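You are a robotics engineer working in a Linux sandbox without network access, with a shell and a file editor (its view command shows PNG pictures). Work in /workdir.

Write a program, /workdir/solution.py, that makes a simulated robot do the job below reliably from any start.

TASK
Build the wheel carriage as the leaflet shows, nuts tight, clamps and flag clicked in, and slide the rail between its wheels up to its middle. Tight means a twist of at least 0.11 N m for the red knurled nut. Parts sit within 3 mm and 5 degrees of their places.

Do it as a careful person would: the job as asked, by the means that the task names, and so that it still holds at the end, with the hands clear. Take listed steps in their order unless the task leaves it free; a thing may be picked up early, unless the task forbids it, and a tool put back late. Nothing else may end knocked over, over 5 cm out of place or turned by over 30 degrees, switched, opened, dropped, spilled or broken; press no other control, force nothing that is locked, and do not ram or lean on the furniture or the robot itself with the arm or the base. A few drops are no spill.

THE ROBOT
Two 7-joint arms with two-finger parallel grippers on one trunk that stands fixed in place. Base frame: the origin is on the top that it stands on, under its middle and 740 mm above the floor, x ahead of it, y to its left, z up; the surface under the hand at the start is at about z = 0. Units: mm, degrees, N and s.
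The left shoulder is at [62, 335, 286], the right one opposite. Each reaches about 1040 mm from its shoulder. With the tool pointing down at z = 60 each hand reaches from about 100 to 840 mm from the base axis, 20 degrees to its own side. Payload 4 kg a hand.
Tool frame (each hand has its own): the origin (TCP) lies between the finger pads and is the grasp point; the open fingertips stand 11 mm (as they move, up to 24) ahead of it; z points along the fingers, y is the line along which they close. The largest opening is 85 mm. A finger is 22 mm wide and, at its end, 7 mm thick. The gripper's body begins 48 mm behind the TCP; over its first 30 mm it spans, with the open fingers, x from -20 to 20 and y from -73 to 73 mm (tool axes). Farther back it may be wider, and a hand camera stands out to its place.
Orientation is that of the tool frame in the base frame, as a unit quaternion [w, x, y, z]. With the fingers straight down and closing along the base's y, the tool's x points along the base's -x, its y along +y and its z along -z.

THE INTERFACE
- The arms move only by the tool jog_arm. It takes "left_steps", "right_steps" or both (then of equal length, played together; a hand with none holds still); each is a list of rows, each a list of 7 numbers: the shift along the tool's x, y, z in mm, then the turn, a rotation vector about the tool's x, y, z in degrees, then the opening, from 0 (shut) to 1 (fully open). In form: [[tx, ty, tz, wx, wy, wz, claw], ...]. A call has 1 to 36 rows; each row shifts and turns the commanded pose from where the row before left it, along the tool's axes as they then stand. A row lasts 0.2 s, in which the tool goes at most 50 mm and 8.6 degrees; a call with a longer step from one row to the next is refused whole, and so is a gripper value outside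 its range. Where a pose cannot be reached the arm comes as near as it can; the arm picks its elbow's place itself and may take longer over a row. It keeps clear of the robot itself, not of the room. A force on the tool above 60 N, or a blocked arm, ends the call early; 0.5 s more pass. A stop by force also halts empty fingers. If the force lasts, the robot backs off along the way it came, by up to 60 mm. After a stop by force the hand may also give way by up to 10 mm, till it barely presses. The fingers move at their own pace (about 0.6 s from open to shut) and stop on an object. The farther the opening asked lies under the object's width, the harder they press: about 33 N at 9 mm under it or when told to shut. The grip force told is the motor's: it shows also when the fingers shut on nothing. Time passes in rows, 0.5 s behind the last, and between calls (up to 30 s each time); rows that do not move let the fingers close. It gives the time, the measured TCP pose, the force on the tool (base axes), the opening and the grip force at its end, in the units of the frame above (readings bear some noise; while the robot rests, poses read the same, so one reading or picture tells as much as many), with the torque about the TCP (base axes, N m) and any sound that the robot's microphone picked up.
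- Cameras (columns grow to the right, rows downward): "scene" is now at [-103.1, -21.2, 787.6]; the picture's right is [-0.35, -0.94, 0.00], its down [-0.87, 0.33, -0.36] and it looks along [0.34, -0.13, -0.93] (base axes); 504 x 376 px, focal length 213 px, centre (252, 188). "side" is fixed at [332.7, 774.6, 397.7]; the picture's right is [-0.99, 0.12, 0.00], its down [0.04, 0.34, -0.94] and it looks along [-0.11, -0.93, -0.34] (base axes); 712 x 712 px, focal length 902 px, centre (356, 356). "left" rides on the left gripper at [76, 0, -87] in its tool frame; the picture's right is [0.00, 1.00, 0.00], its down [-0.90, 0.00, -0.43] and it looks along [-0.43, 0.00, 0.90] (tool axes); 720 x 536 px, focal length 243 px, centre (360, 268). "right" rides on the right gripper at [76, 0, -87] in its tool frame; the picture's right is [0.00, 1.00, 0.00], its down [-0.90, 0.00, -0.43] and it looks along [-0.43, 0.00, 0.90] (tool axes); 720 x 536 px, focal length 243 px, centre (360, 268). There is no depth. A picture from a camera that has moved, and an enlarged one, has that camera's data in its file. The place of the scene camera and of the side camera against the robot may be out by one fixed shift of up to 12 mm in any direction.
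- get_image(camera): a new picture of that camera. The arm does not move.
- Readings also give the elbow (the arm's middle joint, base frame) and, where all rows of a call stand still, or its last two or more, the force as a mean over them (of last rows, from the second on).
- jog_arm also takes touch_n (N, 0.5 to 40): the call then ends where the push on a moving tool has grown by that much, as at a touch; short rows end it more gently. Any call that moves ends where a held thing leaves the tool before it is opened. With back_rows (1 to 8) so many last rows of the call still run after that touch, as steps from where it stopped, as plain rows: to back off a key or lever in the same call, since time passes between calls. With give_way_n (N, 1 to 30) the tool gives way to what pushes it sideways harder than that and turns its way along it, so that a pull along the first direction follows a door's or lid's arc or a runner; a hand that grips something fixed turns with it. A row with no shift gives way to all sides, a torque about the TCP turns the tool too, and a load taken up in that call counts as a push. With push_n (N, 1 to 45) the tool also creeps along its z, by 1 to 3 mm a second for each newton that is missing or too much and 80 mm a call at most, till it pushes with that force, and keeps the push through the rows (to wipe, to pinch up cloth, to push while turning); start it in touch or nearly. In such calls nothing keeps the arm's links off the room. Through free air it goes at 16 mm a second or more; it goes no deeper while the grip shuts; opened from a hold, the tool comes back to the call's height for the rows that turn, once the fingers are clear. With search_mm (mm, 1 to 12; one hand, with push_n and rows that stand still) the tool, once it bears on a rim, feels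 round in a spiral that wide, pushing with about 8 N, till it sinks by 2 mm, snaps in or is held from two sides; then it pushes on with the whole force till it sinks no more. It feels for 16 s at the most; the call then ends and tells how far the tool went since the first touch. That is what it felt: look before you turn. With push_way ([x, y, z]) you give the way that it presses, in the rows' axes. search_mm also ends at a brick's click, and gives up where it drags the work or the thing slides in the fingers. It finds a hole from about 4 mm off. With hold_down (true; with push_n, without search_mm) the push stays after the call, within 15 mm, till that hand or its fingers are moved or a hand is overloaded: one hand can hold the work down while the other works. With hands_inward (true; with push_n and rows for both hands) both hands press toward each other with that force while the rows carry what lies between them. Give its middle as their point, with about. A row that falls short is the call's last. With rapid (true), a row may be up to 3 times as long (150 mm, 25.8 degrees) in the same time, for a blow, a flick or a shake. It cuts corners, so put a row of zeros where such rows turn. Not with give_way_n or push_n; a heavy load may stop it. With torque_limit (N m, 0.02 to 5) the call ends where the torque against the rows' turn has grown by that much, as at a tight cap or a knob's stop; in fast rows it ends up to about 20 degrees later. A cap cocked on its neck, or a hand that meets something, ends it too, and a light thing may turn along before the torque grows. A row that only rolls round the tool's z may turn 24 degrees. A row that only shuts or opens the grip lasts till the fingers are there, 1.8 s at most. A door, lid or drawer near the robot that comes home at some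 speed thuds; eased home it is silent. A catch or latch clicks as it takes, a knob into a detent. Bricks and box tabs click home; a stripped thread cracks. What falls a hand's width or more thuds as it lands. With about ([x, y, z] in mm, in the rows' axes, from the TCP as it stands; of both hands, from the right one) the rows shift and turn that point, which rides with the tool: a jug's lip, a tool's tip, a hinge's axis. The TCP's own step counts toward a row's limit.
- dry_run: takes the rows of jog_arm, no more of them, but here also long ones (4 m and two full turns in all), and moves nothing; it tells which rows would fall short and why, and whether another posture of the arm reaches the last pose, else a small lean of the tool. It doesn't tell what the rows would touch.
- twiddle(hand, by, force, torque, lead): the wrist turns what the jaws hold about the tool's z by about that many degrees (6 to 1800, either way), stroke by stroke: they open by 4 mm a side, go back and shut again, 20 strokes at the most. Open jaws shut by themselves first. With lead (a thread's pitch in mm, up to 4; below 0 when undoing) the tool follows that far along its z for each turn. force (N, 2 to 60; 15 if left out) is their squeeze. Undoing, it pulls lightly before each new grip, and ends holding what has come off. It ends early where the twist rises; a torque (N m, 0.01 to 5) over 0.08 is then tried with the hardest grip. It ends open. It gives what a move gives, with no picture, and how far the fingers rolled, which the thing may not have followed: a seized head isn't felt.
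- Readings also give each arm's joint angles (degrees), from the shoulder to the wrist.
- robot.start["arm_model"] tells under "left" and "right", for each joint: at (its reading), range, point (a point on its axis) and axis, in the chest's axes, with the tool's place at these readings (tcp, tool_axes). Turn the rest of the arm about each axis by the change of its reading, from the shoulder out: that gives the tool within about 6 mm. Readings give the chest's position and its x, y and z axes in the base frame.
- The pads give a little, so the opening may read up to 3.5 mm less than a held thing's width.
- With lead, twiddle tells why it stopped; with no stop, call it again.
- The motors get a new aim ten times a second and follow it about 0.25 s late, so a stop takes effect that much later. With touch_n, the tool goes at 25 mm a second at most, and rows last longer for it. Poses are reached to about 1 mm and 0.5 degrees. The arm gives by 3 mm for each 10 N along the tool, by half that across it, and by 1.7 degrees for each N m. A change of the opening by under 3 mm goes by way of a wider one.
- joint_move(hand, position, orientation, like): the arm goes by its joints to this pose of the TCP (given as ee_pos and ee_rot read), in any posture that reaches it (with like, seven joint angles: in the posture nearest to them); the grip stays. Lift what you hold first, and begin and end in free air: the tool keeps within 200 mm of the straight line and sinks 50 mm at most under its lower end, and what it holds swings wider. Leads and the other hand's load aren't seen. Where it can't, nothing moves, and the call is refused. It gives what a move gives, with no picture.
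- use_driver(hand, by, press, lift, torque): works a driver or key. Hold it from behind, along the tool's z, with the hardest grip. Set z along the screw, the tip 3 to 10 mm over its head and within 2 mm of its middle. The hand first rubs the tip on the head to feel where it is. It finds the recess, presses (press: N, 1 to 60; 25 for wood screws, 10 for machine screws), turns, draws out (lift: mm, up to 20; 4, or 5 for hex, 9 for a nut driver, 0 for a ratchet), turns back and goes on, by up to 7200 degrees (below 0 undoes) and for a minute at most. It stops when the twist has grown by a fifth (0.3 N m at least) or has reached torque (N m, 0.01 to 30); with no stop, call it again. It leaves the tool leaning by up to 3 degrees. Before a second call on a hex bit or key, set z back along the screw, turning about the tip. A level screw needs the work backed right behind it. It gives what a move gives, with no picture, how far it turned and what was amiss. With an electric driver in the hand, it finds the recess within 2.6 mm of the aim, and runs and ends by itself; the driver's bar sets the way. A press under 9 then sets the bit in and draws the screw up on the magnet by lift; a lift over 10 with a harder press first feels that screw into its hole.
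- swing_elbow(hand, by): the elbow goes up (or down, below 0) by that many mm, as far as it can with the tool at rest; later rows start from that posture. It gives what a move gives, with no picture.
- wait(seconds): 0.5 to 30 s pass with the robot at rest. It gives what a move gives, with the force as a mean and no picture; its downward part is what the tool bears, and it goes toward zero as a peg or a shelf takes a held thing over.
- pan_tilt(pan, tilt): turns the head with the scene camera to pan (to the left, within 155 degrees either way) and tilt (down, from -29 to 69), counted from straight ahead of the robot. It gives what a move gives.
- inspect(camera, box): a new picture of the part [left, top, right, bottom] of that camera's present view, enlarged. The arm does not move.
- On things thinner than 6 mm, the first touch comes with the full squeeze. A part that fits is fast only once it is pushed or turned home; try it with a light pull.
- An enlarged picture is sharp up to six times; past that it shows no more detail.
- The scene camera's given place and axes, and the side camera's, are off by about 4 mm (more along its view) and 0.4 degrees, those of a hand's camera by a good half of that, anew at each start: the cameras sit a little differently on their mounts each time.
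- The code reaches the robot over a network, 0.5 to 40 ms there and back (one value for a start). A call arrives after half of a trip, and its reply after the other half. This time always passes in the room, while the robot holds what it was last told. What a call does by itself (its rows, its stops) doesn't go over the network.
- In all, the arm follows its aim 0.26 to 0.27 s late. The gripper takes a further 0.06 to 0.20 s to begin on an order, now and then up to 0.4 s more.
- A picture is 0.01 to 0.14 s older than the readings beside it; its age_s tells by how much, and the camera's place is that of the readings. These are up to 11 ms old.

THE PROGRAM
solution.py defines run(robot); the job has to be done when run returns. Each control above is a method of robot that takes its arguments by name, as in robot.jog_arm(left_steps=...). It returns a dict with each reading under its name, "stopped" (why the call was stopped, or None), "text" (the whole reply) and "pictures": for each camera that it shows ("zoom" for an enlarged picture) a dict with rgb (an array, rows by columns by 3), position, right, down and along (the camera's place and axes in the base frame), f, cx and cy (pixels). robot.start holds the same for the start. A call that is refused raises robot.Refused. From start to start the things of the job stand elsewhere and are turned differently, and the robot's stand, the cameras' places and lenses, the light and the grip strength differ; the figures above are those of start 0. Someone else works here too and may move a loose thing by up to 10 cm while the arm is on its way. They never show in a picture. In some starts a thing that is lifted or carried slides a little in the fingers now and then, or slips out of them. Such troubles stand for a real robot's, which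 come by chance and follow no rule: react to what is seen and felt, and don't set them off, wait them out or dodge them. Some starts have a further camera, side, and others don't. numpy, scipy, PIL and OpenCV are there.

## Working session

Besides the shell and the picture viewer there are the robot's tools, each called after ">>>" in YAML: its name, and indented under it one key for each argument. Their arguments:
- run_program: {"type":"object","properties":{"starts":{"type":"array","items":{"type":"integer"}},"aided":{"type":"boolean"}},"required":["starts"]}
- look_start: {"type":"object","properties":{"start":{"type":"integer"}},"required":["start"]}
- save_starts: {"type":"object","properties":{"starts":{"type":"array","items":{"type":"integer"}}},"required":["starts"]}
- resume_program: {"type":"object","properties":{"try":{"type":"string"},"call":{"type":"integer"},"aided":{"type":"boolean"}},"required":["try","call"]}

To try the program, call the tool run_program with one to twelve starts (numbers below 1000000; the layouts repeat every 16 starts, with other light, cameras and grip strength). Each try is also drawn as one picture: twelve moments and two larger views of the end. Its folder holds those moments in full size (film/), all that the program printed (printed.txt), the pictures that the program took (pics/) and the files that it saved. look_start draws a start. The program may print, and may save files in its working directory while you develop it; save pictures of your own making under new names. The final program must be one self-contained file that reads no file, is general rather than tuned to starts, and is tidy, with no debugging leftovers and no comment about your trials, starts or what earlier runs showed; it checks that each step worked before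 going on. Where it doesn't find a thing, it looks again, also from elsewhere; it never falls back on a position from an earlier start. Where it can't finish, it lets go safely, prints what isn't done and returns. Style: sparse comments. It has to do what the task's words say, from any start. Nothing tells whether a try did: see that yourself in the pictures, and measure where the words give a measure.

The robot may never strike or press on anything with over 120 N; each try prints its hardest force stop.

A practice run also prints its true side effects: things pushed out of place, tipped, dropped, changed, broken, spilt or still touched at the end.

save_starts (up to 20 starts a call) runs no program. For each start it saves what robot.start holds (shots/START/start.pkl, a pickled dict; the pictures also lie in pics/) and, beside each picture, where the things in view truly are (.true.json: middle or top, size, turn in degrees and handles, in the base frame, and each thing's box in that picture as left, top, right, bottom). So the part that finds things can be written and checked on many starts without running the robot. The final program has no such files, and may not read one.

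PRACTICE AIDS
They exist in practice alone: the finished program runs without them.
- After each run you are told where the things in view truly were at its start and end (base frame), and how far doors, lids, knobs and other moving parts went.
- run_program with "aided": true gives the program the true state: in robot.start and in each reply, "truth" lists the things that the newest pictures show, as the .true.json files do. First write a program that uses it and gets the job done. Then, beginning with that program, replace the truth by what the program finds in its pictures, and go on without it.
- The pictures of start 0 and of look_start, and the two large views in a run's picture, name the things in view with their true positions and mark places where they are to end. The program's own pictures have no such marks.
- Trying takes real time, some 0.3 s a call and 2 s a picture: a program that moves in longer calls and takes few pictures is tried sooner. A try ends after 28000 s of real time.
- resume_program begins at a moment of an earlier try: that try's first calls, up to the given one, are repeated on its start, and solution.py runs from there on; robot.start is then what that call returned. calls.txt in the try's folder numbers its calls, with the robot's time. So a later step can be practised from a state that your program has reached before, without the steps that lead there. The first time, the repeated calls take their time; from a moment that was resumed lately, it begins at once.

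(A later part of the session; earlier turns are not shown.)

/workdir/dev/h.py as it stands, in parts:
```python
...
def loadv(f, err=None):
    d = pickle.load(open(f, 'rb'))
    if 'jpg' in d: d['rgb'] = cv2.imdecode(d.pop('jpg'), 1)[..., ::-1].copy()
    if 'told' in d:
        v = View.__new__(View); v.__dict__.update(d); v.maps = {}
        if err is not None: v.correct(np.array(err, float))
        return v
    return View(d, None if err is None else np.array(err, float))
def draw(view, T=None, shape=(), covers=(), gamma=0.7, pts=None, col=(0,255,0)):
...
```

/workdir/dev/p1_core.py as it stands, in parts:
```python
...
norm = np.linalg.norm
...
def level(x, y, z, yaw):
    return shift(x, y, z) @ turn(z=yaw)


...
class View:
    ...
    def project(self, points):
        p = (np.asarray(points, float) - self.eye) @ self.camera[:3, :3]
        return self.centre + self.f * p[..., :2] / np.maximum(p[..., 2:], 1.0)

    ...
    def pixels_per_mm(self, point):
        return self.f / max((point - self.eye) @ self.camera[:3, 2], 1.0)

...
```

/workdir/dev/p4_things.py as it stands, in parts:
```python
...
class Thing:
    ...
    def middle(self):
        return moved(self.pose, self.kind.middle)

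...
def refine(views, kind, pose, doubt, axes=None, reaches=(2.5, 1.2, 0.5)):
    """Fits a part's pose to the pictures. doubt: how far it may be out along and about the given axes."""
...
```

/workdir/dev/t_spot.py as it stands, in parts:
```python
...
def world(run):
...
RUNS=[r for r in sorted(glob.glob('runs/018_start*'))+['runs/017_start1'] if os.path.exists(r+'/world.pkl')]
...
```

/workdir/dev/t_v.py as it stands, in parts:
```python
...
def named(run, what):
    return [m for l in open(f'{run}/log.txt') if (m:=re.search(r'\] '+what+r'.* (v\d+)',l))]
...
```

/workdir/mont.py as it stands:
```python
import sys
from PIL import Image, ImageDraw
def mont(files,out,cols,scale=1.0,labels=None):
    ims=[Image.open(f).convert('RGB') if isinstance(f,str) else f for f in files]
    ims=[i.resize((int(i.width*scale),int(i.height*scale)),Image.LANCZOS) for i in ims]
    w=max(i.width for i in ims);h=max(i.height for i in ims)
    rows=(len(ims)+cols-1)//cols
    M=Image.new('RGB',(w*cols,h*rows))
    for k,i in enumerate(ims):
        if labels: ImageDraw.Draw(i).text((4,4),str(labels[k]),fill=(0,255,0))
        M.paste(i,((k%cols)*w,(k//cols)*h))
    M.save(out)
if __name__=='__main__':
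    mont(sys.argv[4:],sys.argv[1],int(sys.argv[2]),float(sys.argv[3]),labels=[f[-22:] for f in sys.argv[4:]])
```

```bash
cd /workdir; cat dev/p5_cell.py dev/log.py dev/x5.py dev/h.py
```

```text
# ---------------------------------------------------------------- getting about

def bolt_shapes(lows):
    return [lathe((2.55, low), (2.55, BOLT_TIP - 1), (1.55, BOLT_TIP), corners=16, centre=b) for b, low in zip(BOLTS, lows)]



def shortage(have, want):
    return np.maximum(want - have, 0) / want


class Cell:
    """The two arms, what stands round them, and how they get about. One arm works while the other is parked."""

    def __init__(self, robot):
        self.robot = robot
        self.arms = [Arm(robot, "right"), Arm(robot, "left")]
        self.trunk, self.furniture = trunk(self.arms), []
        self.things, self.held = [], None
        self.jig = None

    def solids(self, but=None):
        """Everything that stands in the way, with the carriage as one block."""
        loose = [thing.solid for thing in self.things if thing is not but and thing is not self.held]
        return [*self.trunk, *self.furniture, Solid(self.jig, 124, 100, 6), Solid(self.jig, 92, 70, 68), *loose]

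    def shape(self, arm):
        hand = hand_shape(round(max(arm.opening, arm.width)))
        if self.held is None or arm is not self.arm:
            return hand
        points = moved(inv(self.held.hold), self.held.kind.skin)
        return np.vstack([hand, np.c_[points, np.zeros(len(points))]])

    def routes(self, arm, goal, least):
        """Ways to a pose on which the hand stays clear, the lowest first."""
        start, solids, shape = arm.aim, self.solids(), self.shape(arm)
        wanted = min(15, gaps(solids, [start, goal], shape).min() - 3)
        for via in ([], [self.jig[:3, 3]]):
            for height in [h for h in (0, 115, 150, 200, 260, 340, 400) if h >= least]:
                a, b = (arm.within_reach(raised(T, height - T[2, 3])) if height > T[2, 3] else T for T in (start, goal))
                middle = [arm.within_reach(downward([*p[:2], max(height, 150)], bearing(p - arm.shoulder))) for p in via]
                poses = arm.steps(start, a, 30) + [a] if a is not start else []
                for p, q in itertools.pairwise([a, *middle, b]):
                    poses += arm.sweep(p, q)
                poses += [b] + arm.steps(b, goal, 30) if b is not goal else []
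                halves = [arm.steps(p, q, 20)[0] for p, q in itertools.pairwise([start, *poses])]
                if gaps(solids, poses + halves, shape).min() >= wanted:
                    yield poses

    def elbow_room(self, arm, joints):
        return gaps(self.furniture, [shift()], arm.links(joints))[0]

    def first_leg(self, arm, poses):
        """The part of a way that can be gone before the elbow has to be lifted. None if lifting would not do."""
        def fine(joints):
            return arm.leeway(joints) > 2 and self.elbow_room(arm, joints) >= room and arm.sag(joints) < sag

        room, sag = min(25, self.elbow_room(arm, arm.joints) - 3), max(290, arm.sag(arm.joints) + 20)
        joints, lifts = arm.joints, []
        for k, (last, T) in enumerate(itertools.pairwise([arm.aim, *poses])):
            joints = arm.track(joints, T)
            if not fine(joints):
                joints = arm.track(arm.posture(last)[0], T)
                lifts.append(k)
                if not fine(joints) or len(lifts) > 2:
                    return None
        return poses[:max(lifts[0] - 3, 0)] if lifts else poses

    def right_elbow(self, arm, swing=True):
        """Brings the elbow up: by a move of the joints where there is room for it, else by a swing."""
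        line = np.linspace(arm.joints, arm.posture(arm.aim)[0], 12)
        roomy = (gaps(self.solids(), [arm.chain(joints)[2] for joints in line], self.shape(arm)).min() > 25
                 and min(self.elbow_room(arm, joints) for joints in line[1:]) > 15)
        if not (roomy and arm.aim[2, 3] > 180 and arm.jump(arm.aim)) and swing:
            arm.swing_elbow()

    def go(self, goal, then=(), arm=None):
        """Takes an arm to a pose from which it can go on through the poses then. False if there is no way."""
        arm, heights = arm or self.arm, [0, 150, 260]
        for _ in range(6):
            ways = (poses[:-1] + arm.steps([arm.aim, *poses][-2], goal, 12, 4) for poses in self.routes(arm, goal, heights[0]))
            way, leg = next(((way, leg) for way in ways if (leg := self.first_leg(arm, way)) is not None), (None, None))
            if way is None:
                return False
            if leg and not arm.can_follow(leg):
                del heights[0]
                if not heights:
                    return False
                continue
            arm.parked = False
            if leg and (stopped := arm.follow(leg, 1)):
                raise Trouble(f"the {arm.side} arm was stopped on its way: {stopped}")
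            if leg is way:
                arm.settle()
                return not then or arm.can_follow(list(then))
            self.right_elbow(arm)
        return False

    def unfold(self, arm):
        """An arm that stands bent the other way round is brought into the usual posture."""
        if arm.joints[1] < 0 and abs(wrap(arm.joints[0] - arm.posture(arm.pose)[0][0])) > 90:
            arm.line(raised(arm.aim, 400 - arm.aim[2, 3]))
            self.right_elbow(arm)

    def park(self, arm):
        if arm.parked:
            return
        spots = [downward([*(arm.shoulder + 230 * heading(a))[:2], 400], a) for a in arm.sign * np.array([80, 55, 30, 0, -25, -45, -60])]
        room = gaps(self.furniture, spots, hand_shape(85))
        if not any(self.go(spots[k], arm=arm) for k in np.argsort(-room, kind="stable") if room[k] > 15):
            raise Trouble(f"the {arm.side} arm finds no way to its rest")
        if abs(arm.joints[2]) > 12:
            self.right_elbow(arm, swing=False)
        arm.parked = True

    def use(self, arm):
        if arm is not self.arm:
            self.park(self.arm)
            self.arm = arm

    def usable(self):
        return [self.arm] if self.held else self.arms

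    def effort(self, arm, poses):
        """A price for working through these poses, or None if the arm cannot."""
        margin = min(arm.posture(T)[1] for T in poses)
        if margin < 0:
            return None
        turning = abs(wrap(bearing(poses[0][:2, 0]) - bearing(arm.aim[:2, 0])))
        return 2 * shortage(margin, 25) + (turning / 400 if arm is self.arm else 2.5)

    def take_best(self, options):
        """Goes to the first pose of the cheapest option (price, arm, poses, ...) that is within reach."""
        options = list(options)
        for _ in range(10):
            if not options:
                break
            best = min(options, key=lambda option: option[0])
            _, arm, poses, *_ = best
            self.use(arm)
            if self.go(poses[0], poses[1:]):
                return best

            def likeness(other):
                return (other[1] is arm) * (0.3 + 3 * np.exp(-norm(rotvec(inv(other[2][0]) @ poses[0])) / 25))

            options = [(other[0] + likeness(other), *other[1:]) for other in options if other is not best]
        return None

    def view_from(self, point, distance, yaw=None, aside=40.0, arms=None):
        """Brings a hand camera to bear on a point, from the side of yaw if that can be."""
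        options = []
        for arm in arms or self.usable():
            outward = bearing(point - arm.shoulder)
            poses = [(abs(swing) / 25 + (0 if yaw is None else abs(wrap(a - yaw)) / 25),
                      shift(*point) @ turn(*swing * heading(outward + 90)) @ downward([0, 0, 0], a) @ shift(-aside, 0, -distance))
                     for a in (yaw or 0) + np.arange(0, 360, 30) for swing in (0, -12, 12, -25, 25, -38)]
            poses = [(price + effort, T) for price, T in poses if (effort := self.effort(arm, [T])) is not None]
            if poses:
                room = gaps(self.solids(), [T for _, T in poses], self.shape(arm))
                options += [(price + 3 * shortage(gap, 25), arm, [T]) for (price, T), gap in zip(poses, room) if gap > 5]
        return self.take_best(options) is not None

    def find_workplace(self):
        picture = self.robot.start["pictures"]["scene"]
        for pan in (-25, 25, 0, None):
            view = View(picture)
            self.jig = find_jig(view, np.array([400, 0]), (340, 600), 4)
            self.furniture = None if self.jig is None else find_furniture(view, self.jig)
            if self.furniture:
                return
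            if pan is not None:
                for arm in self.arms:
                    arm.follow(arm.sweep(arm.aim, arm.within_reach(at(arm.aim, [*(arm.aim[:2, 3] + arm.shoulder[:2]) / 2, 480]))))
                self.robot.pan_tilt(pan=pan, tilt=65)
                picture = self.robot.get_image(camera="scene")["pictures"]["scene"]
        raise Trouble("the jig and the leaflet are not to be seen")

    def calibrate(self, arm):
        """Finds the jig and how the arm's camera sits, from pictures taken round the jig."""
        views, outward = [], bearing(self.jig[:3, 3] - arm.shoulder)
        for yaw, distance, aside in ((110, 135, 60), (35, 110, 15), (-35, 135, 60), (-110, 110, 15)):
            if self.view_from(self.jig[:3, 3] + 20 * UP, distance, outward + arm.sign * -yaw, aside, [arm]):
                views.append(arm.look(self.jig[:3, 3] + 15 * UP, 200))
                if len(views) == 1:
                    seen = find_jig(views[0], self.jig[:2, 3], (110, 110), 1.5)
                    self.jig = self.jig if seen is None else seen
        if len(views) < 3:
            return False

        def adjust(x):
            for view in views:
                view.correct(x[3:])

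        fits = [fit_edges(views, [([JIG_BASE], "grey"), (bolt_shapes([16] * 3), "light")], lambda x: level(x[0], x[1], 0, x[2]),
                          [*self.jig[:2, 3], bearing(self.jig[:2, 0]) + flip, *np.zeros(6)], [5, 2.5, 1, 0.5],
                          lambda x: np.r_[x[3:6] / 5, x[6:] / 0.6], adjust=adjust) for flip in (0, 180)]
        x, share = max(fits, key=lambda fit: fit[1])
        if share < 0.5:
            return False
        arm.camera_error = x[3:]
        arm.bench = bench_tint(tints(views[0].rgb))
        arm.carriage = level(x[0], x[1], 0, x[2])
        self.jig = level(x[0], x[1], 0, wrap(x[2] + 90, 180) - 90)
        return True

# dev logging
import pickle as _pk, time as _time, os as _os, traceback as _tb
np.set_printoptions(precision=1, suppress=True, linewidth=200)
_LOG = open('log.txt', 'w', buffering=1)
_N = {'call': 0, 'pic': 0, 't': 0.0, 't0': _time.time()}
def log(*a):
    print(f"[{_N['call']} {_N['t']:.0f}s]", *a, file=_LOG)
def keep(name, view, **more):
    d = {k: v for k, v in view.__dict__.items() if k not in ('maps', 'rgb')}
    d['jpg'] = cv2.imencode('.png', view.rgb[..., ::-1])[1]; d.update(more)
    _pk.dump(d, open(name + '.pkl', 'wb'))
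class Spy:
    def __init__(self, robot):
        self._r = robot; self.truth = None
    def __getattr__(self, name):
        f = getattr(self._r, name)
        if name in ('start', 'Refused'): return f
        def call(**k):
            _N['call'] += 1
            try: r = f(**k)
            except Exception as e:
                log('REFUSED', name, str(e)[:200]); raise
            _N['t'] = r.get('time_s', _N['t'])
            if r.get('truth'): self.truth = r['truth']['things'] if isinstance(r['truth'], dict) else r['truth']
            t = r['text']
            if name == 'dry_run':
                if 'would fall short' in t: log('dry', list(k)[0], t[:260].replace('\n', ' '))
            else:
                extra = [l for l in t.split('\n') if l and not l.startswith(('left_', 'right_', 'chest', 'head', 'time_s', 'left joints', 'right joints'))]
                extra = [l for l in extra if "row's line" not in l]
                if extra and name not in ('inspect', 'get_image'): log(name, ' | '.join(extra)[:300])
            return r
        return call
def _traced(cls, name, after):
    f = getattr(cls, name)
    def g(self, *a, **k):
        r = f(self, *a, **k); after(self, r, *a, **k); return r
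    setattr(cls, name, g)
def _pic(arm, view, *a, **k):
    _N['pic'] += 1; keep(f"v{_N['pic']:03d}", view, truth=arm.robot.truth, width=arm.width, side=arm.side, call=_N['call']); view.name = f"v{_N['pic']:03d}"
_traced(Arm, 'picture', _pic)
def ps(T):
    s, y = swing_and_yaw(T); return f"{T[:3,3]} yaw {y:.0f} swing {norm(s):.0f}"
def _go(cell, r, goal, then=(), arm=None):
    a = arm or cell.arm
    log('go', a.side, ps(goal), r, 'off', a.pose[:3,3]-goal[:3,3], 'J', a.joints.round().astype(int))
_traced(Cell, 'go', _go)

def run(robot):
    robot = Spy(robot); c = Cell(robot); c.find_workplace(); log('jig', c.jig[:2,3], bearing(c.jig[:2,0]))
    for a in c.arms: c.unfold(a)
    order = sorted(c.arms, key=lambda a: -norm(a.shoulder - c.jig[:3,3]))
    c.arm = order[1]
    for a in order:
        ok = c.calibrate(a); print(a.side, ok, np.round(c.jig[:2,3],2).tolist(), round(bearing(c.jig[:2,0]),2), np.round(a.camera_error,2).tolist(), _N['t'])
    seen = []
    for u, v in ((-230,-110),(-230,110),(0,110),(230,110),(230,-110),(0,-110)):
        p = moved(c.jig, [u,v,0])
        if c.view_from(p, 230):
            view = c.arm.look(p, 340); log('survey', u, v, view.name)
            for t in robot.truth:
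                if not any(norm(np.array(t['centre']) - s['centre']) < 5 for s in seen) and norm(np.array(t['centre'])-c.jig[:3,3]) < 500: seen.append(t)
        else: print('no view', u, v)
    _pk.dump(dict(jig=c.jig, seen=seen, err={a.side: a.camera_error for a in c.arms}, furniture=[s.__dict__ for s in c.furniture]), open('world.pkl','wb'))
    done = set()
    for t in sorted(seen, key=lambda t: t['centre'][1]):
        if t['name'] in ('belt clamp','sensor flag','top plate','slotted rail') or (t['name'] in ('round spacer','hex spacer','guide wheel','red knurled nut') and t['name'] not in done):
            done.add(t['name']); p = np.array(t['centre']); big = t['name'] in ('top plate','slotted rail')
            c.arm.opening = 40
            if c.view_from(p, 130 if big else 90, aside=0):
                view = c.arm.look(p, 250 if big else 150); log('hover', t['name'], view.name, t['centre'], t['tilt'])
                if t['name'] in ('belt clamp','sensor flag') and (t['tilt'] > 1 or abs(t['foot_top_z'][0]-6) > 0.6):
                    if c.view_from(p, 90, bearing(c.arm.aim[:2,0])+90, aside=0):
                        view = c.arm.look(p, 150); log('hover2', t['name'], view.name, t['centre'], t['tilt'])
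            else: print('no view', t['name'], p)
    print(len(seen), 'things', _N, _time.time()-_N['t0'])
"""dev helpers: exec the parts, load views, draw."""
import glob, pickle, sys, os
import numpy as np
os.chdir('/workdir')
for _f in sorted(glob.glob('dev/p[0-9]_*.py')): exec(compile(open(_f).read(), _f, 'exec'), globals())
sys.path.insert(0, '/workdir')
from mont import mont
from PIL import Image, ImageDraw
np.set_printoptions(precision=2, suppress=True, linewidth=200)
def loadv(f, err=None):
    d = pickle.load(open(f, 'rb'))
    if 'jpg' in d: d['rgb'] = cv2.imdecode(d.pop('jpg'), 1)[..., ::-1].copy()
    if 'told' in d:
        v = View.__new__(View); v.__dict__.update(d); v.maps = {}
        if err is not None: v.correct(np.array(err, float))
        return v
    return View(d, None if err is None else np.array(err, float))
def draw(view, T=None, shape=(), covers=(), gamma=0.7, pts=None, col=(0,255,0)):
    im = (255*(view.rgb/255.)**gamma).astype(np.uint8).copy()
    for solids, cue in shape:
        p, n = outline(view, T, solids, covers)
        if len(p):
            for u in view.project(moved(T, p)): cv2.circle(im, (int(u[0]), int(u[1])), 0, col, -1)
    if pts is not None:
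        for u in view.project(np.array(pts, float).reshape(-1,3)): cv2.circle(im, (int(u[0]), int(u[1])), 2, (255,0,255), -1)
    return Image.fromarray(im)
def tri(obs):
    A=np.zeros((3,3));b=np.zeros(3)
    for v,uv in obs:
        d=unit(v.camera[:3,:3]@np.r_[(np.array(uv)-v.centre)/v.f,1]);M=np.eye(3)-np.outer(d,d);A+=M;b+=M@v.eye
    return np.linalg.solve(A,b)
E0=[0.65,1.81,0.77,-0.11,-0.06,0.17]
```

```bash
cd /workdir; cat dev/t_spot.py dev/t_loc.py dev/t_v.py dev/fake.py dev/t_plan.py mont.py; ls runs; ls runs/018_start11 | head -50
```

```text
exec(open('/workdir/dev/t_v.py').read().replace("__name__=='__main__'","False"))
import time
byname={k.name:k for k in KINDS}
def world(run):
    W=pickle.load(open(run+'/world.pkl','rb'))
    class A: pass
    arms=[A(),A()]; arms[0].shoulder=np.array([60,330,286]); arms[1].shoulder=np.array([60,-330,286])
    s=int(run.split('start')[1])%16; st=pickle.load(open(f'shots/{s}/start.pkl','rb')); v=View(st['pictures']['scene'])
    F=find_furniture(v,find_jig(v, np.array([400,0]), (340,600), 4))
    W['covers']=[x.corners for x in trunk(arms)+F[:1]+[Solid(W['jig'],124,100,6),Solid(W['jig'],60,50,66)]]
    p=[t for t in W['seen'] if t['name']=='top plate'][0]; tray=level(*p['centre'][:2],0,p['yaw'])
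    def floors(kind,point):
        if kind is PLATE: return [15,0]
        u,v,_=moved(inv(tray),point); return [5.5] if -45<u<117 and abs(v)<37 else [0]
    return W,floors
RUNS=[r for r in sorted(glob.glob('runs/018_start*'))+['runs/017_start1'] if os.path.exists(r+'/world.pkl')]
if __name__=='__main__':
  for run in RUNS:
    W,floors=world(run); hits=[0]*len(W['seen']); extra=[]; t0=time.time(); flags=[]
    for m in named(run,'survey'):
        v=loadv(f'{run}/{m[1]}.pkl')
        for th in spot(v,KINDS,W['covers'],floors):
            d=[norm(th.middle[:2]-t['centre'][:2])+100*(t['name']!=th.kind.name) for t in W['seen']]
            if min(d)<7:
                hits[np.argmin(d)]+=1
                if abs(th.tilt-W['seen'][np.argmin(d)]['tilt'])>30: extra.append('tilt'+th.kind.name[:3])
            elif th.kind is FLAG: flags.append((m[1],th.middle.round().astype(int).tolist(),round(th.tilt)))
            else: extra.append((m[1],th.kind.name,th.middle.round().astype(int).tolist()))
    print(run[5:],''.join(map(str,hits)),[t['name'] for t,h in zip(W['seen'],hits) if not h],'extra',extra,'flags',flags,round(time.time()-t0,1))
exec(open('/workdir/dev/t_spot.py').read().replace("if __name__=='__main__'","if False"))
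ims=[];lab=[];res={}
for run in RUNS:
    W,floors=world(run); L=named(run,'hover')
    for i,m in enumerate(L):
        line=m.string
        if 'hover2' in line: continue
        name=re.search(r'hover (.*) v\d',line)[1]; c=np.array(eval(re.search(r'v\d+ (\[.*\])',line)[1])); kind=byname[name]
        views=[loadv(f'{run}/{m[1]}.pkl')]
        if i+1<len(L) and 'hover2' in L[i+1].string: views.append(loadv(f'{run}/{L[i+1][1]}.pkl'))
        t0=time.time(); share,pose=locate(views,kind,c+[5,-6,0],floors(kind,c)); t=min(W['seen'],key=lambda t:norm(t['centre']-c))
        if pose is None: print(run,name,'NONE'); continue
        th=Thing(kind,pose); dy=wrap(bearing(pose[:2,0])-t['yaw'],kind.period) if kind.period and t['tilt']<20 else 0
        res.setdefault(name,[]).append(f"{share:.2f}/{norm((th.middle-c)[:2]):.1f}/{th.middle[2]-c[2]:.0f}/y{dy:.0f}/t{th.tilt-t['tilt']:.0f}")
        if len(views)>1 or run.endswith('t11') or share<.5:
            v=views[0]; p=v.project(th.middle).astype(int); h=int(min(norm(kind.size)*v.pixels_per_mm(th.middle)*.7,260))
            ims.append(draw(v,pose,[(kind.solids,0)]+kind.marks,gamma=.8).crop((p[0]-h,p[1]-h,p[0]+h,p[1]+h)).resize((200,200))); lab.append(run[-3:]+f' {share:.2f}')
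for k,x in res.items(): print(k,' '.join(x))
mont(ims,'v/a.png',7,1,labels=lab)
exec(open('/workdir/dev/h.py').read())
import re
def named(run, what):
    return [m for l in open(f'{run}/log.txt') if (m:=re.search(r'\] '+what+r'.* (v\d+)',l))]
if __name__=='__main__':
    ims=[];lab=[]
    for run in ('runs/018_start14','runs/018_start10'):
        for m in named(run,'survey'): ims.append(draw(loadv(f'{run}/{m[1]}.pkl'),gamma=1)); lab.append(run[-7:]+m[1])
    mont(ims,'v/a.png',4,0.55,labels=lab)
    ims=[];lab=[]
    for run in sorted(glob.glob('runs/018_start*'))+['runs/017_start1']:
        for m in named(run,'hover2? (?:belt|sensor)'): ims.append(draw(loadv(f'{run}/{m[1]}.pkl'),gamma=1).crop((160,90,560,446))); lab.append(run[-7:]+m[1])
    mont(ims,'v/b.png',5,0.75,labels=lab); print(len(ims))
"""kinematic stand-in for offline planning tests"""
class Fake:
    class Refused(Exception): pass
    def __init__(self, s):
        self.start = pickle.load(open(f'/workdir/shots/{s}/start.pkl','rb')); self.t=0; self.lifts=0
        self.k = {x: Arm(self, x) for x in ('left','right')}
        self.q = {x: self.k[x].joints for x in self.k}; self.T = {x: self.k[x].pose for x in self.k}; self.w={x:85. for x in self.k}; self.trail=[]
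    def reply(self, text=''):
        r = dict(stopped=None, text=text, time_s=self.t)
        for x in self.k:
            a,b,c,w = Rotation.from_matrix(self.T[x][:3,:3]).as_quat()
            r.update({x+'_ee_pos': self.T[x][:3,3], x+'_ee_rot': [w,a,b,c], x+'_ft_force':[0,0,0], x+'_torque':[0,0,0], x+'_grip_width': self.w[x], x+'_joint angles': self.q[x]})
        return r
    def play(self, k, real):
        x = 'left' if 'left_steps' in k else 'right'; a=self.k[x]; T,q=self.T[x],self.q[x]; bad=False
        for r in k[x+'_steps']:
            G = T@shift(*r[:3])@turn(*r[3:6])
            if real: assert norm(r[:3])<=50 and norm(r[3:6])<=8.6, r
            for P in a.steps(T,G): q=a.track(q,P)
            T=G; bad |= a.leeway(q)<0 or norm(a.chain(q)[2][:3,3]-T[:3,3])>3
            if real: self.trail.append((x,q)); self.t+=.2; self.w[x]=r[6]*85
        if real: self.T[x],self.q[x]=T,q; self.t+=.5
        return self.reply(('out of reach' if real else 'would fall short') if bad else '')
    def jog_arm(self, **k): return self.play(k, True)
    def dry_run(self, **k): return self.play(k, False)
    def swing_elbow(self, hand, by):
        a=self.k[hand]; self.q[hand]=a.track(a.track((a.posture(self.T[hand])[0]+self.q[hand])/2, self.T[hand]),self.T[hand]); self.t+=2; self.lifts+=1; return self.reply()
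    def joint_move(self, hand, position, orientation, like):
        w,x,y,z=orientation; T=shift(*position); T[:3,:3]=Rotation.from_quat([x,y,z,w]).as_matrix(); a=self.k[hand]
        self.jumps=getattr(self,'jumps',0)+1
        self.T[hand]=T; self.q[hand]=a.track(np.array(like),T); self.t+=4; return self.reply()
exec(open('/workdir/dev/h.py').read()); exec(open('dev/fake.py').read())
import time
for s in range(16):
    t0=time.time(); r=Fake(s); c=Cell(r); c.find_workplace()
    for a in c.arms: c.unfold(a); c.park(a)
    order = sorted(c.arms, key=lambda a: -norm(a.shoulder - c.jig[:3,3])); c.arm=order[1]; out=[]
    try:
        for arm in order:
            outward = bearing(c.jig[:3, 3] - arm.shoulder)
            for yaw, distance, aside in ((110, 135, 60), (35, 110, 15), (-35, 135, 60), (-110, 110, 15)):
                out.append(int(c.view_from(c.jig[:3, 3] + 20 * UP, distance, outward + arm.sign * -yaw, aside, [arm])))
        for u, v in ((-230,-110),(-230,110),(0,110),(230,110),(230,-110),(0,-110)):
            out.append(c.arm.side[0] if c.view_from(moved(c.jig,[u,v,0]),230) else '-')
        c.park(c.arm)
    except Trouble as e: out.append(str(e))
    g=min(gaps(c.furniture,[shift()],r.k[x].links(q))[0] for x,q in r.trail)
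    print(s,''.join(map(str,out)),round(r.t),'lifts',r.lifts,getattr(r,'jumps',0),'link gap',round(g),[round(bearing(a.reach(a.aim))) for a in c.arms],round(time.time()-t0,1))
import sys
from PIL import Image, ImageDraw
def mont(files,out,cols,scale=1.0,labels=None):
    ims=[Image.open(f).convert('RGB') if isinstance(f,str) else f for f in files]
    ims=[i.resize((int(i.width*scale),int(i.height*scale)),Image.LANCZOS) for i in ims]
    w=max(i.width for i in ims);h=max(i.height for i in ims)
    rows=(len(ims)+cols-1)//cols
    M=Image.new('RGB',(w*cols,h*rows))
    for k,i in enumerate(ims):
        if labels: ImageDraw.Draw(i).text((4,4),str(labels[k]),fill=(0,255,0))
        M.paste(i,((k%cols)*w,(k//cols)*h))
    M.save(out)
if __name__=='__main__':
    mont(sys.argv[4:],sys.argv[1],int(sys.argv[2]),float(sys.argv[3]),labels=[f[-22:] for f in sys.argv[4:]])
002_start1
003_start0
004_start0
005_start0
006_start0
007_start0
008_start0
009_start0
010_start0
011_start0
012_start0
013_start0
014_start1
014_start2
014_start3
014_start4
014_start5
014_start6
015_start0
016_start0
017_start0
017_start1
017_start15
017_start9
018_start10
018_start11
018_start12
018_start14
018_start15
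018_start4
018_start5
018_start9
calls.txt
film
film.png
log.txt
pics
printed.txt
solution.py
v001.pkl
v002.pkl
v003.pkl
v004.pkl
v005.pkl
v006.pkl
v007.pkl
v008.pkl
v009.pkl
v010.pkl
v011.pkl
v012.pkl
v013.pkl
v014.pkl
v015.pkl
v016.pkl
v017.pkl
v018.pkl
v019.pkl
v020.pkl
v021.pkl
v022.pkl
v023.pkl
world.pkl
```

View /workdir/start0/pics/000_side.png

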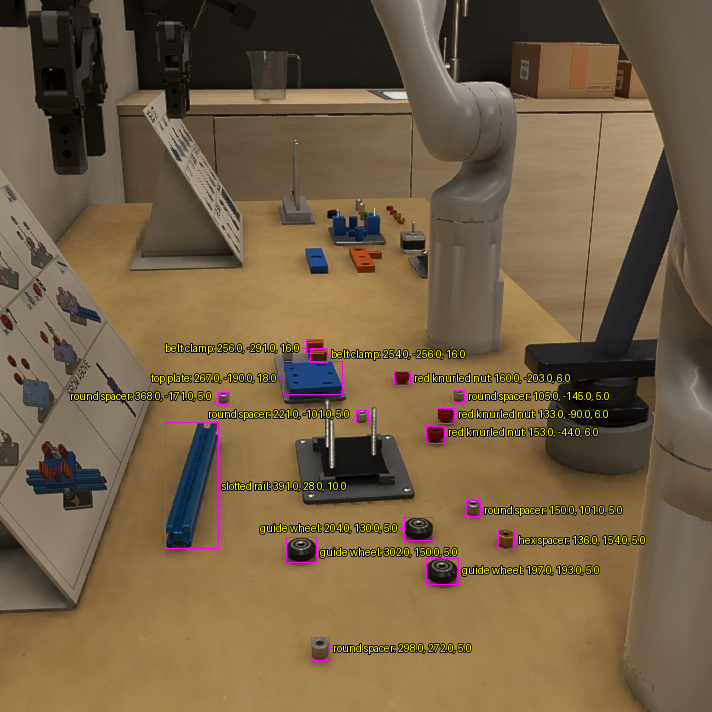

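```bash
cd /workdir; cat > dev/t_n.py <<'E'
exec(open('/workdir/dev/t_spot.py').read().replace("if __name__=='__main__'","if False"))
ims=[];lab=[]
for run in RUNS[:6]:
    W,floors=world(run)
    for what in ('hover red','hover belt'):
        m=named(run,what)[0]; c=np.array(eval(re.search(r'v\d+ (\[.*\])',m.string)[1])); v=loadv(f'{run}/{m[1]}.pkl'); kind=NUT if 'red' in what else CLAMP
        t=min(W['seen'],key=lambda t:norm(t['centre']-c))
        sh,T=refine([v],kind,level(*c[:2],c[2]-kind.middle[2],t['yaw']),[3,3,0,0,0,10*(kind is CLAMP)])
        p=v.project(c).astype(int); h=int(norm(kind.size)*v.pixels_per_mm(c)*.55)
        ims.append(draw(v,T,[(kind.solids,0)]+kind.marks,gamma=.7).crop((p[0]-h,p[1]-h,p[0]+h,p[1]+h)).resize((260,260),Image.LANCZOS)); lab.append(run[-3:]+f' {sh:.2f}')
mont(ims[::2]+ims[1::2],'v/a.png',6,1,labels=lab[::2]+lab[1::2])
E
python dev/t_n.py
```

```text
(no output)
```

View /workdir/v/a.png

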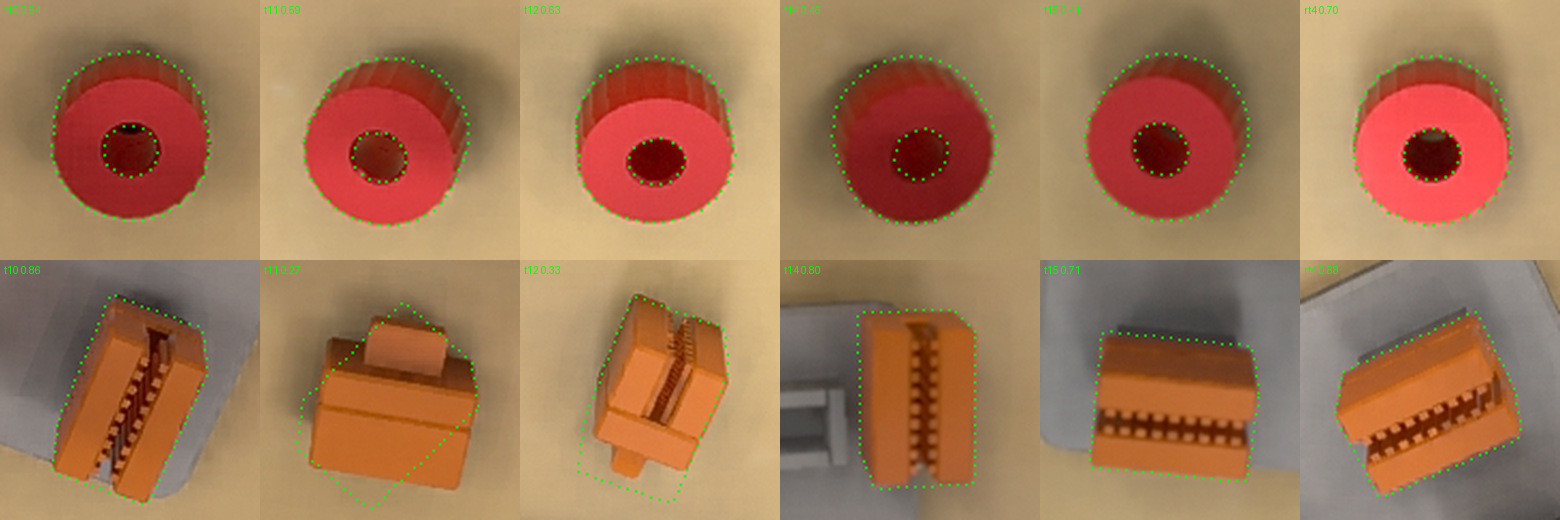

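```bash
cd /workdir; ls runs/016_start0 runs/016_start0/pics runs/012_start0/pics | head -70; cat runs/016_start0/printed.txt | cut -c1-220 | head -40; cat dev/x4.py
```

```text
runs/012_start0/pics:
128_zoom.json
128_zoom.png
134_zoom.json
134_zoom.png
136_zoom.json
136_zoom.png
139_zoom.json
139_zoom.png
142_zoom.json
142_zoom.png
145_zoom.json
145_zoom.png
148_zoom.json
148_zoom.png

runs/016_start0:
0_after.pkl
0_after.png
0_holder.pkl
0_holder.png
0_hover.pkl
0_hover.png
0_over.pkl
0_over.png
0_shut.pkl
0_shut.png
0_side.pkl
0_side.png
0_side2.pkl
0_side2.png
0_sideup.pkl
0_sideup.png
0_up.pkl
0_up.png
1_after.pkl
1_after.png
1_holder.pkl
1_holder.png
1_hover.pkl
1_hover.png
1_over.pkl
1_over.png
1_shut.pkl
1_shut.png
1_side.pkl
1_side.png
1_side2.pkl
1_side2.png
1_sideup.pkl
1_sideup.png
1_up.pkl
1_up.png
calls.txt
film
film.png
pics
printed.txt
rail_before.pkl
rail_before.png
rail_end.pkl
rail_end.png
rail_hover.pkl
rail_hover.png
rail_in.pkl
rail_in.png
rail_shut.pkl
rail_shut.png
rail_side0.pkl
rail_side0.png
plate [244.44   8.74 -88.67] 0.6221590909090909
clamp [ 253.72 -255.65  -87.26] 0.7569444444444444 [ 65.09 -16.01   0.  ]
[510.0] shut: p [ 256.1 -254.9   78.5] off [0. 0. 0.] F [ 0.  -0.7 -0.4] M [-0.02 -0.01  0.  ] w 0.0 g 26.7 
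[511.7] lifted: p [ 256.4 -253.8   73.4] off [0. 0. 0.] F [ 0.2  0.2 -0.5] M [ 0.02 -0.03  0.03] w 0.0 g 26.6 right hand out of reach, approached as far as the arm can: row 4 (row 4: joint 4 at its end (1 is at the shoul
[518.2] over: p [228.9 -20.  128.2] off [-2.22  0.57  0.7 ] F [0.3 0.6 0. ] M [0.01 0.03 0.  ] w 0.0 g 26.9 
[521.4] entered: p [228.1 -20.9 116.6] off [-3.02 -0.33  1.1 ] F [-0.4  0.4 -0.1] M [-0.02 -0.01 -0.01] w 0.0 g 26.8 
peg bottom 44.099999999999994
[522.9] push: p [228.5 -20.7 115.1] off [-2.62 -0.13  1.1 ] F [ 0.4 -0.2 -0.1] M [-0.01  0.02 -0.02] w 0.0 g 26.7 
   peg bottom 42.599999999999994
[524.5] push: p [228.6 -20.8 113.1] off [-2.52 -0.23  0.6 ] F [ 0.7 -0.2 -0.2] M [ 0.01 -0.03  0.03] w 0.0 g 26.4 
   peg bottom 40.599999999999994
[526.0] push: p [227.9 -20.2 111.8] off [-3.22  0.37  0.8 ] F [-0.9  0.4  0.4] M [-0.01  0.04  0.01] w 0.0 g 26.6 
   peg bottom 39.3
[527.5] push: p [228.  -19.9 109.5] off [-3.12  0.67  0.  ] F [-0.9  0.4  0.3] M [-0.01  0.01  0.  ] w 0.0 g 26.8 
   peg bottom 37.0
[529.1] push: p [229.2 -20.5 108.7] off [-1.92  0.07  0.7 ] F [ 0.3 -0.2  0.3] M [-0.05  0.01  0.  ] w 0.0 g 27.3 
   peg bottom 36.2
[530.6] push: p [228.7 -20.9 106.6] off [-2.42 -0.33  0.1 ] F [-0.2 -0.3  0. ] M [-0.02  0.01 -0.01] w 0.0 g 26.7 
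   peg bottom 34.099999999999994
[532.2] push: p [227.6 -20.4 104.8] off [-3.52  0.17 -0.2 ] F [-0.1  0.2  0.9] M [ 0.01 -0.03  0.03] w 0.0 g 26.6 
   peg bottom 32.3
[533.7] push: p [228.5 -21.  103.8] off [-2.62 -0.43  0.3 ] F [ 0.5 -0.9 -0.5] M [-0.01 -0.02  0.  ] w 0.0 g 26.3 
   peg bottom 31.299999999999997
[535.4] relaxed: p [226.5 -20.6 103.8] off [-2.   0.4  0. ] F [-0.5  0.  -0.8] M [ 0.02  0.01 -0.05] w 0.0 g 26.4 
[547.1] shut: p [ 288.9 -270.5   40.1] off [-1.53  0.48  0.3 ] F [-0.3  0.8  0.6] M [-0.02 -0.02  0.01] w 12.6 g 32.6 
[549.6] lifted: p [ 289.4 -270.8   54.8] off [-1.03  0.18  0.  ] F [0.  0.1 0.2] M [ 0.04  0.01 -0.01] w 12.6 g 32.9 
[556.9] over: p [261.3   8.6  89.7] off [-1.7  -0.57  0.6 ] F [1.  0.5 0.3] M [ 0.    0.01 -0.01] w 12.6 g 32.6 
[559.3] entered: p [260.6  10.1  84.8] off [-2.4   0.93  0.  ] F [-0.8  0.1  1. ] M [0.05 0.   0.  ] w 12.6 g 32.8 stopped in row 8 (right hand): the force on the tool changed by as much as was asked; the commanded pose 
peg bottom 50.699999999999996
[560.9] push: p [260.8  10.6  84.5] off [-2.2   1.43  1.2 ] F [-0.1 -0.5  4.9] M [-0.01 -0.02  0.02] w 12.6 g 33.1 
   peg bottom 50.4
[562.4] push: p [261.8  11.1  84.1] off [-1.2   1.93  2.3 ] F [-0.4  0.   7.4] M [ 0.    0.02 -0.02] w 12.6 g 33.2 
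   peg bottom 49.99999999999999
[564.0] push: p [261.8  11.3  84.1] off [-1.2   2.13  3.8 ] F [ 0.  -0.2  9.5] M [ 0.   -0.01 -0.02] w 12.6 g 33.1 
   peg bottom 49.99999999999999
[565.5] push: p [261.7  11.3  83.8] off [-1.3   2.13  5.  ] F [ 0.7 -0.7 13.1] M [ 0.04  0.03 -0.02] w 12.2 g 32.4 
   peg bottom 49.699999999999996
[567.0] push: p [261.8  11.4  83.7] off [-1.2   2.23  6.4 ] F [ 0.  -1.2 17.6] M [0.05 0.01 0.02] w 12.2 g 33.5 
   peg bottom 49.6
[568.6] push: p [261.8  11.5  83.6] off [-1.2   2.33  7.8 ] F [-0.6 -1.1 19.8] M [-0.01 -0.03 -0.01] w 12.2 g 32.7 
def run(robot):
    st = resume(robot); side = st['pictures']['side']
    L, R = Arm(robot,'left'), Arm(robot,'right'); a = R; a.camera_error = E0; a.opening = 28
    a.line(raised(a.aim,60))
    travel(a, downward([*JIG[:2,3],130],90)); v = a.look(JIG[:3,3]+UP*52,100); keep('top', v)
    x,s = fit_edges([v],[([block(80,58,46,52,1)],'blue')],lambda x:level(x[0],x[1],0,x[2]),[*JIG[:2,3],JY],[3,1,.5]); print('plate',x,s)
    TP = level(x[0],x[1],0,x[2]); TY = x[2]
    for n,(src,dst,d,top,bottom) in enumerate([((65,-16),(29,-14),20,26,6),((82,20),(0,18.56),12,23,6)]):
        p = moved(PL,[*src,0]); q = moved(TP,[*dst,0])
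        G = downward([*p[:2], top-7.5+tip_length(d)], PY+180); a.opening = d+9
        travel(a, raised(G,60)); v = a.look([*p[:2],20],50); keep(f'{n}_hover', v)
        if n == 0:
            x,s = fit_edges([v],[([block(13,20,12,26,.5)],'red')],lambda x:level(x[0],x[1],0,x[2]),[*p[:2],PY],[2,1,.5]); print('clamp',x,s,moved(inv(PL),[*x[:2],0]))
        a.line(raised(G,22)); a.line(G, 4, 2, touch_n=5); a.grip(0); say(a,'shut'); keep(f'{n}_shut', a.look(moved(a.pose,[0,0,22]),45))
        h = a.pose[2,3]
        a.line(raised(G,15),2); say(a,'lifted')
        a.line(raised(G,60),20,2); keep(f'{n}_up', a.look(moved(a.pose,[0,0,22]),45)); side_zoom(robot,moved(a.pose,[0,0,28]),6,f'{n}_sideup',side)
        keep(f'{n}_holder', a.look([*p[:2],10],45))
        over = downward([*q[:2], 52+h-bottom+3], TY+180)
        travel(a, raised(over,15)); a.line(over,5,2); say(a,'over'); keep(f'{n}_over', a.look(moved(a.pose,[0,0,28]),45))
        a.line(raised(over,-12), 1, touch_n=4); say(a,'entered'); print('peg bottom', a.pose[2,3]-h+bottom)
        for k in range(8):
            a.line(raised(a.aim,-1.5), 1, 3); say(a,'push'); print('   peg bottom', a.pose[2,3]-h+bottom)
            if a.force[2] > 22: break
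        side_zoom(robot,[*q[:2],60],6,f'{n}_side',side)
        a.line(at(a.aim, a.pose[:3,3]),2,2); say(a,'relaxed')
        a.grip(d+7); a.line(raised(a.aim,40),10,2); keep(f'{n}_after', a.look([*q[:2],60],60)); side_zoom(robot,[*q[:2],60],6,f'{n}_side2',side)
    # rail
    a.opening = 34
    travel(a, downward([391,28,150],85)); v = a.look(); keep('rail_hover', v)
    x,s = fit_edges([v],[([block(200,20,0,20,1)],'blue')],lambda x:level(x[0],x[1],0,x[2]),[391,28,-95],[3,1,.5]); print('rail',x,s)
    G = downward([*x[:2], 2+tip_length(20)], x[2]+180)
    travel(a, raised(G,30)); a.line(G,4,2,touch_n=5); a.grip(0); say(a,'rail shut'); keep('rail_shut', a.look()); h = a.pose[2,3]
    a.line(raised(G,30),10); a.rest(); say(a,'rail up')
    P = lambda u: downward([*moved(TP,[u,0,0])[:2], h+21], TY+180)
    travel(a, P(150), 110); say(a,'before'); keep('rail_before', a.look()); keep('rail_end', a.look(moved(a.pose,[100,0,12]),70))
    side_zoom(robot,[245,10,35],6,'rail_side0',side)
    for u in (135,128,120,112,104,96,88,80,72,64):
        r = a.line(P(u),2,touch_n=4); say(a,f'u {u}')
        if r: break
    keep('rail_in', a.look()); side_zoom(robot,[245,10,35],6,'rail_side1',side)
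```

```bash
cd /workdir; python mont.py v/a.png 4 0.54 runs/016_start0/{0_hover,1_hover,1_shut,1_over,1_after,1_holder,top,rail_hover,rail_shut,rail_before,rail_in,rail_side1}.png
```

```text
(no output)
```

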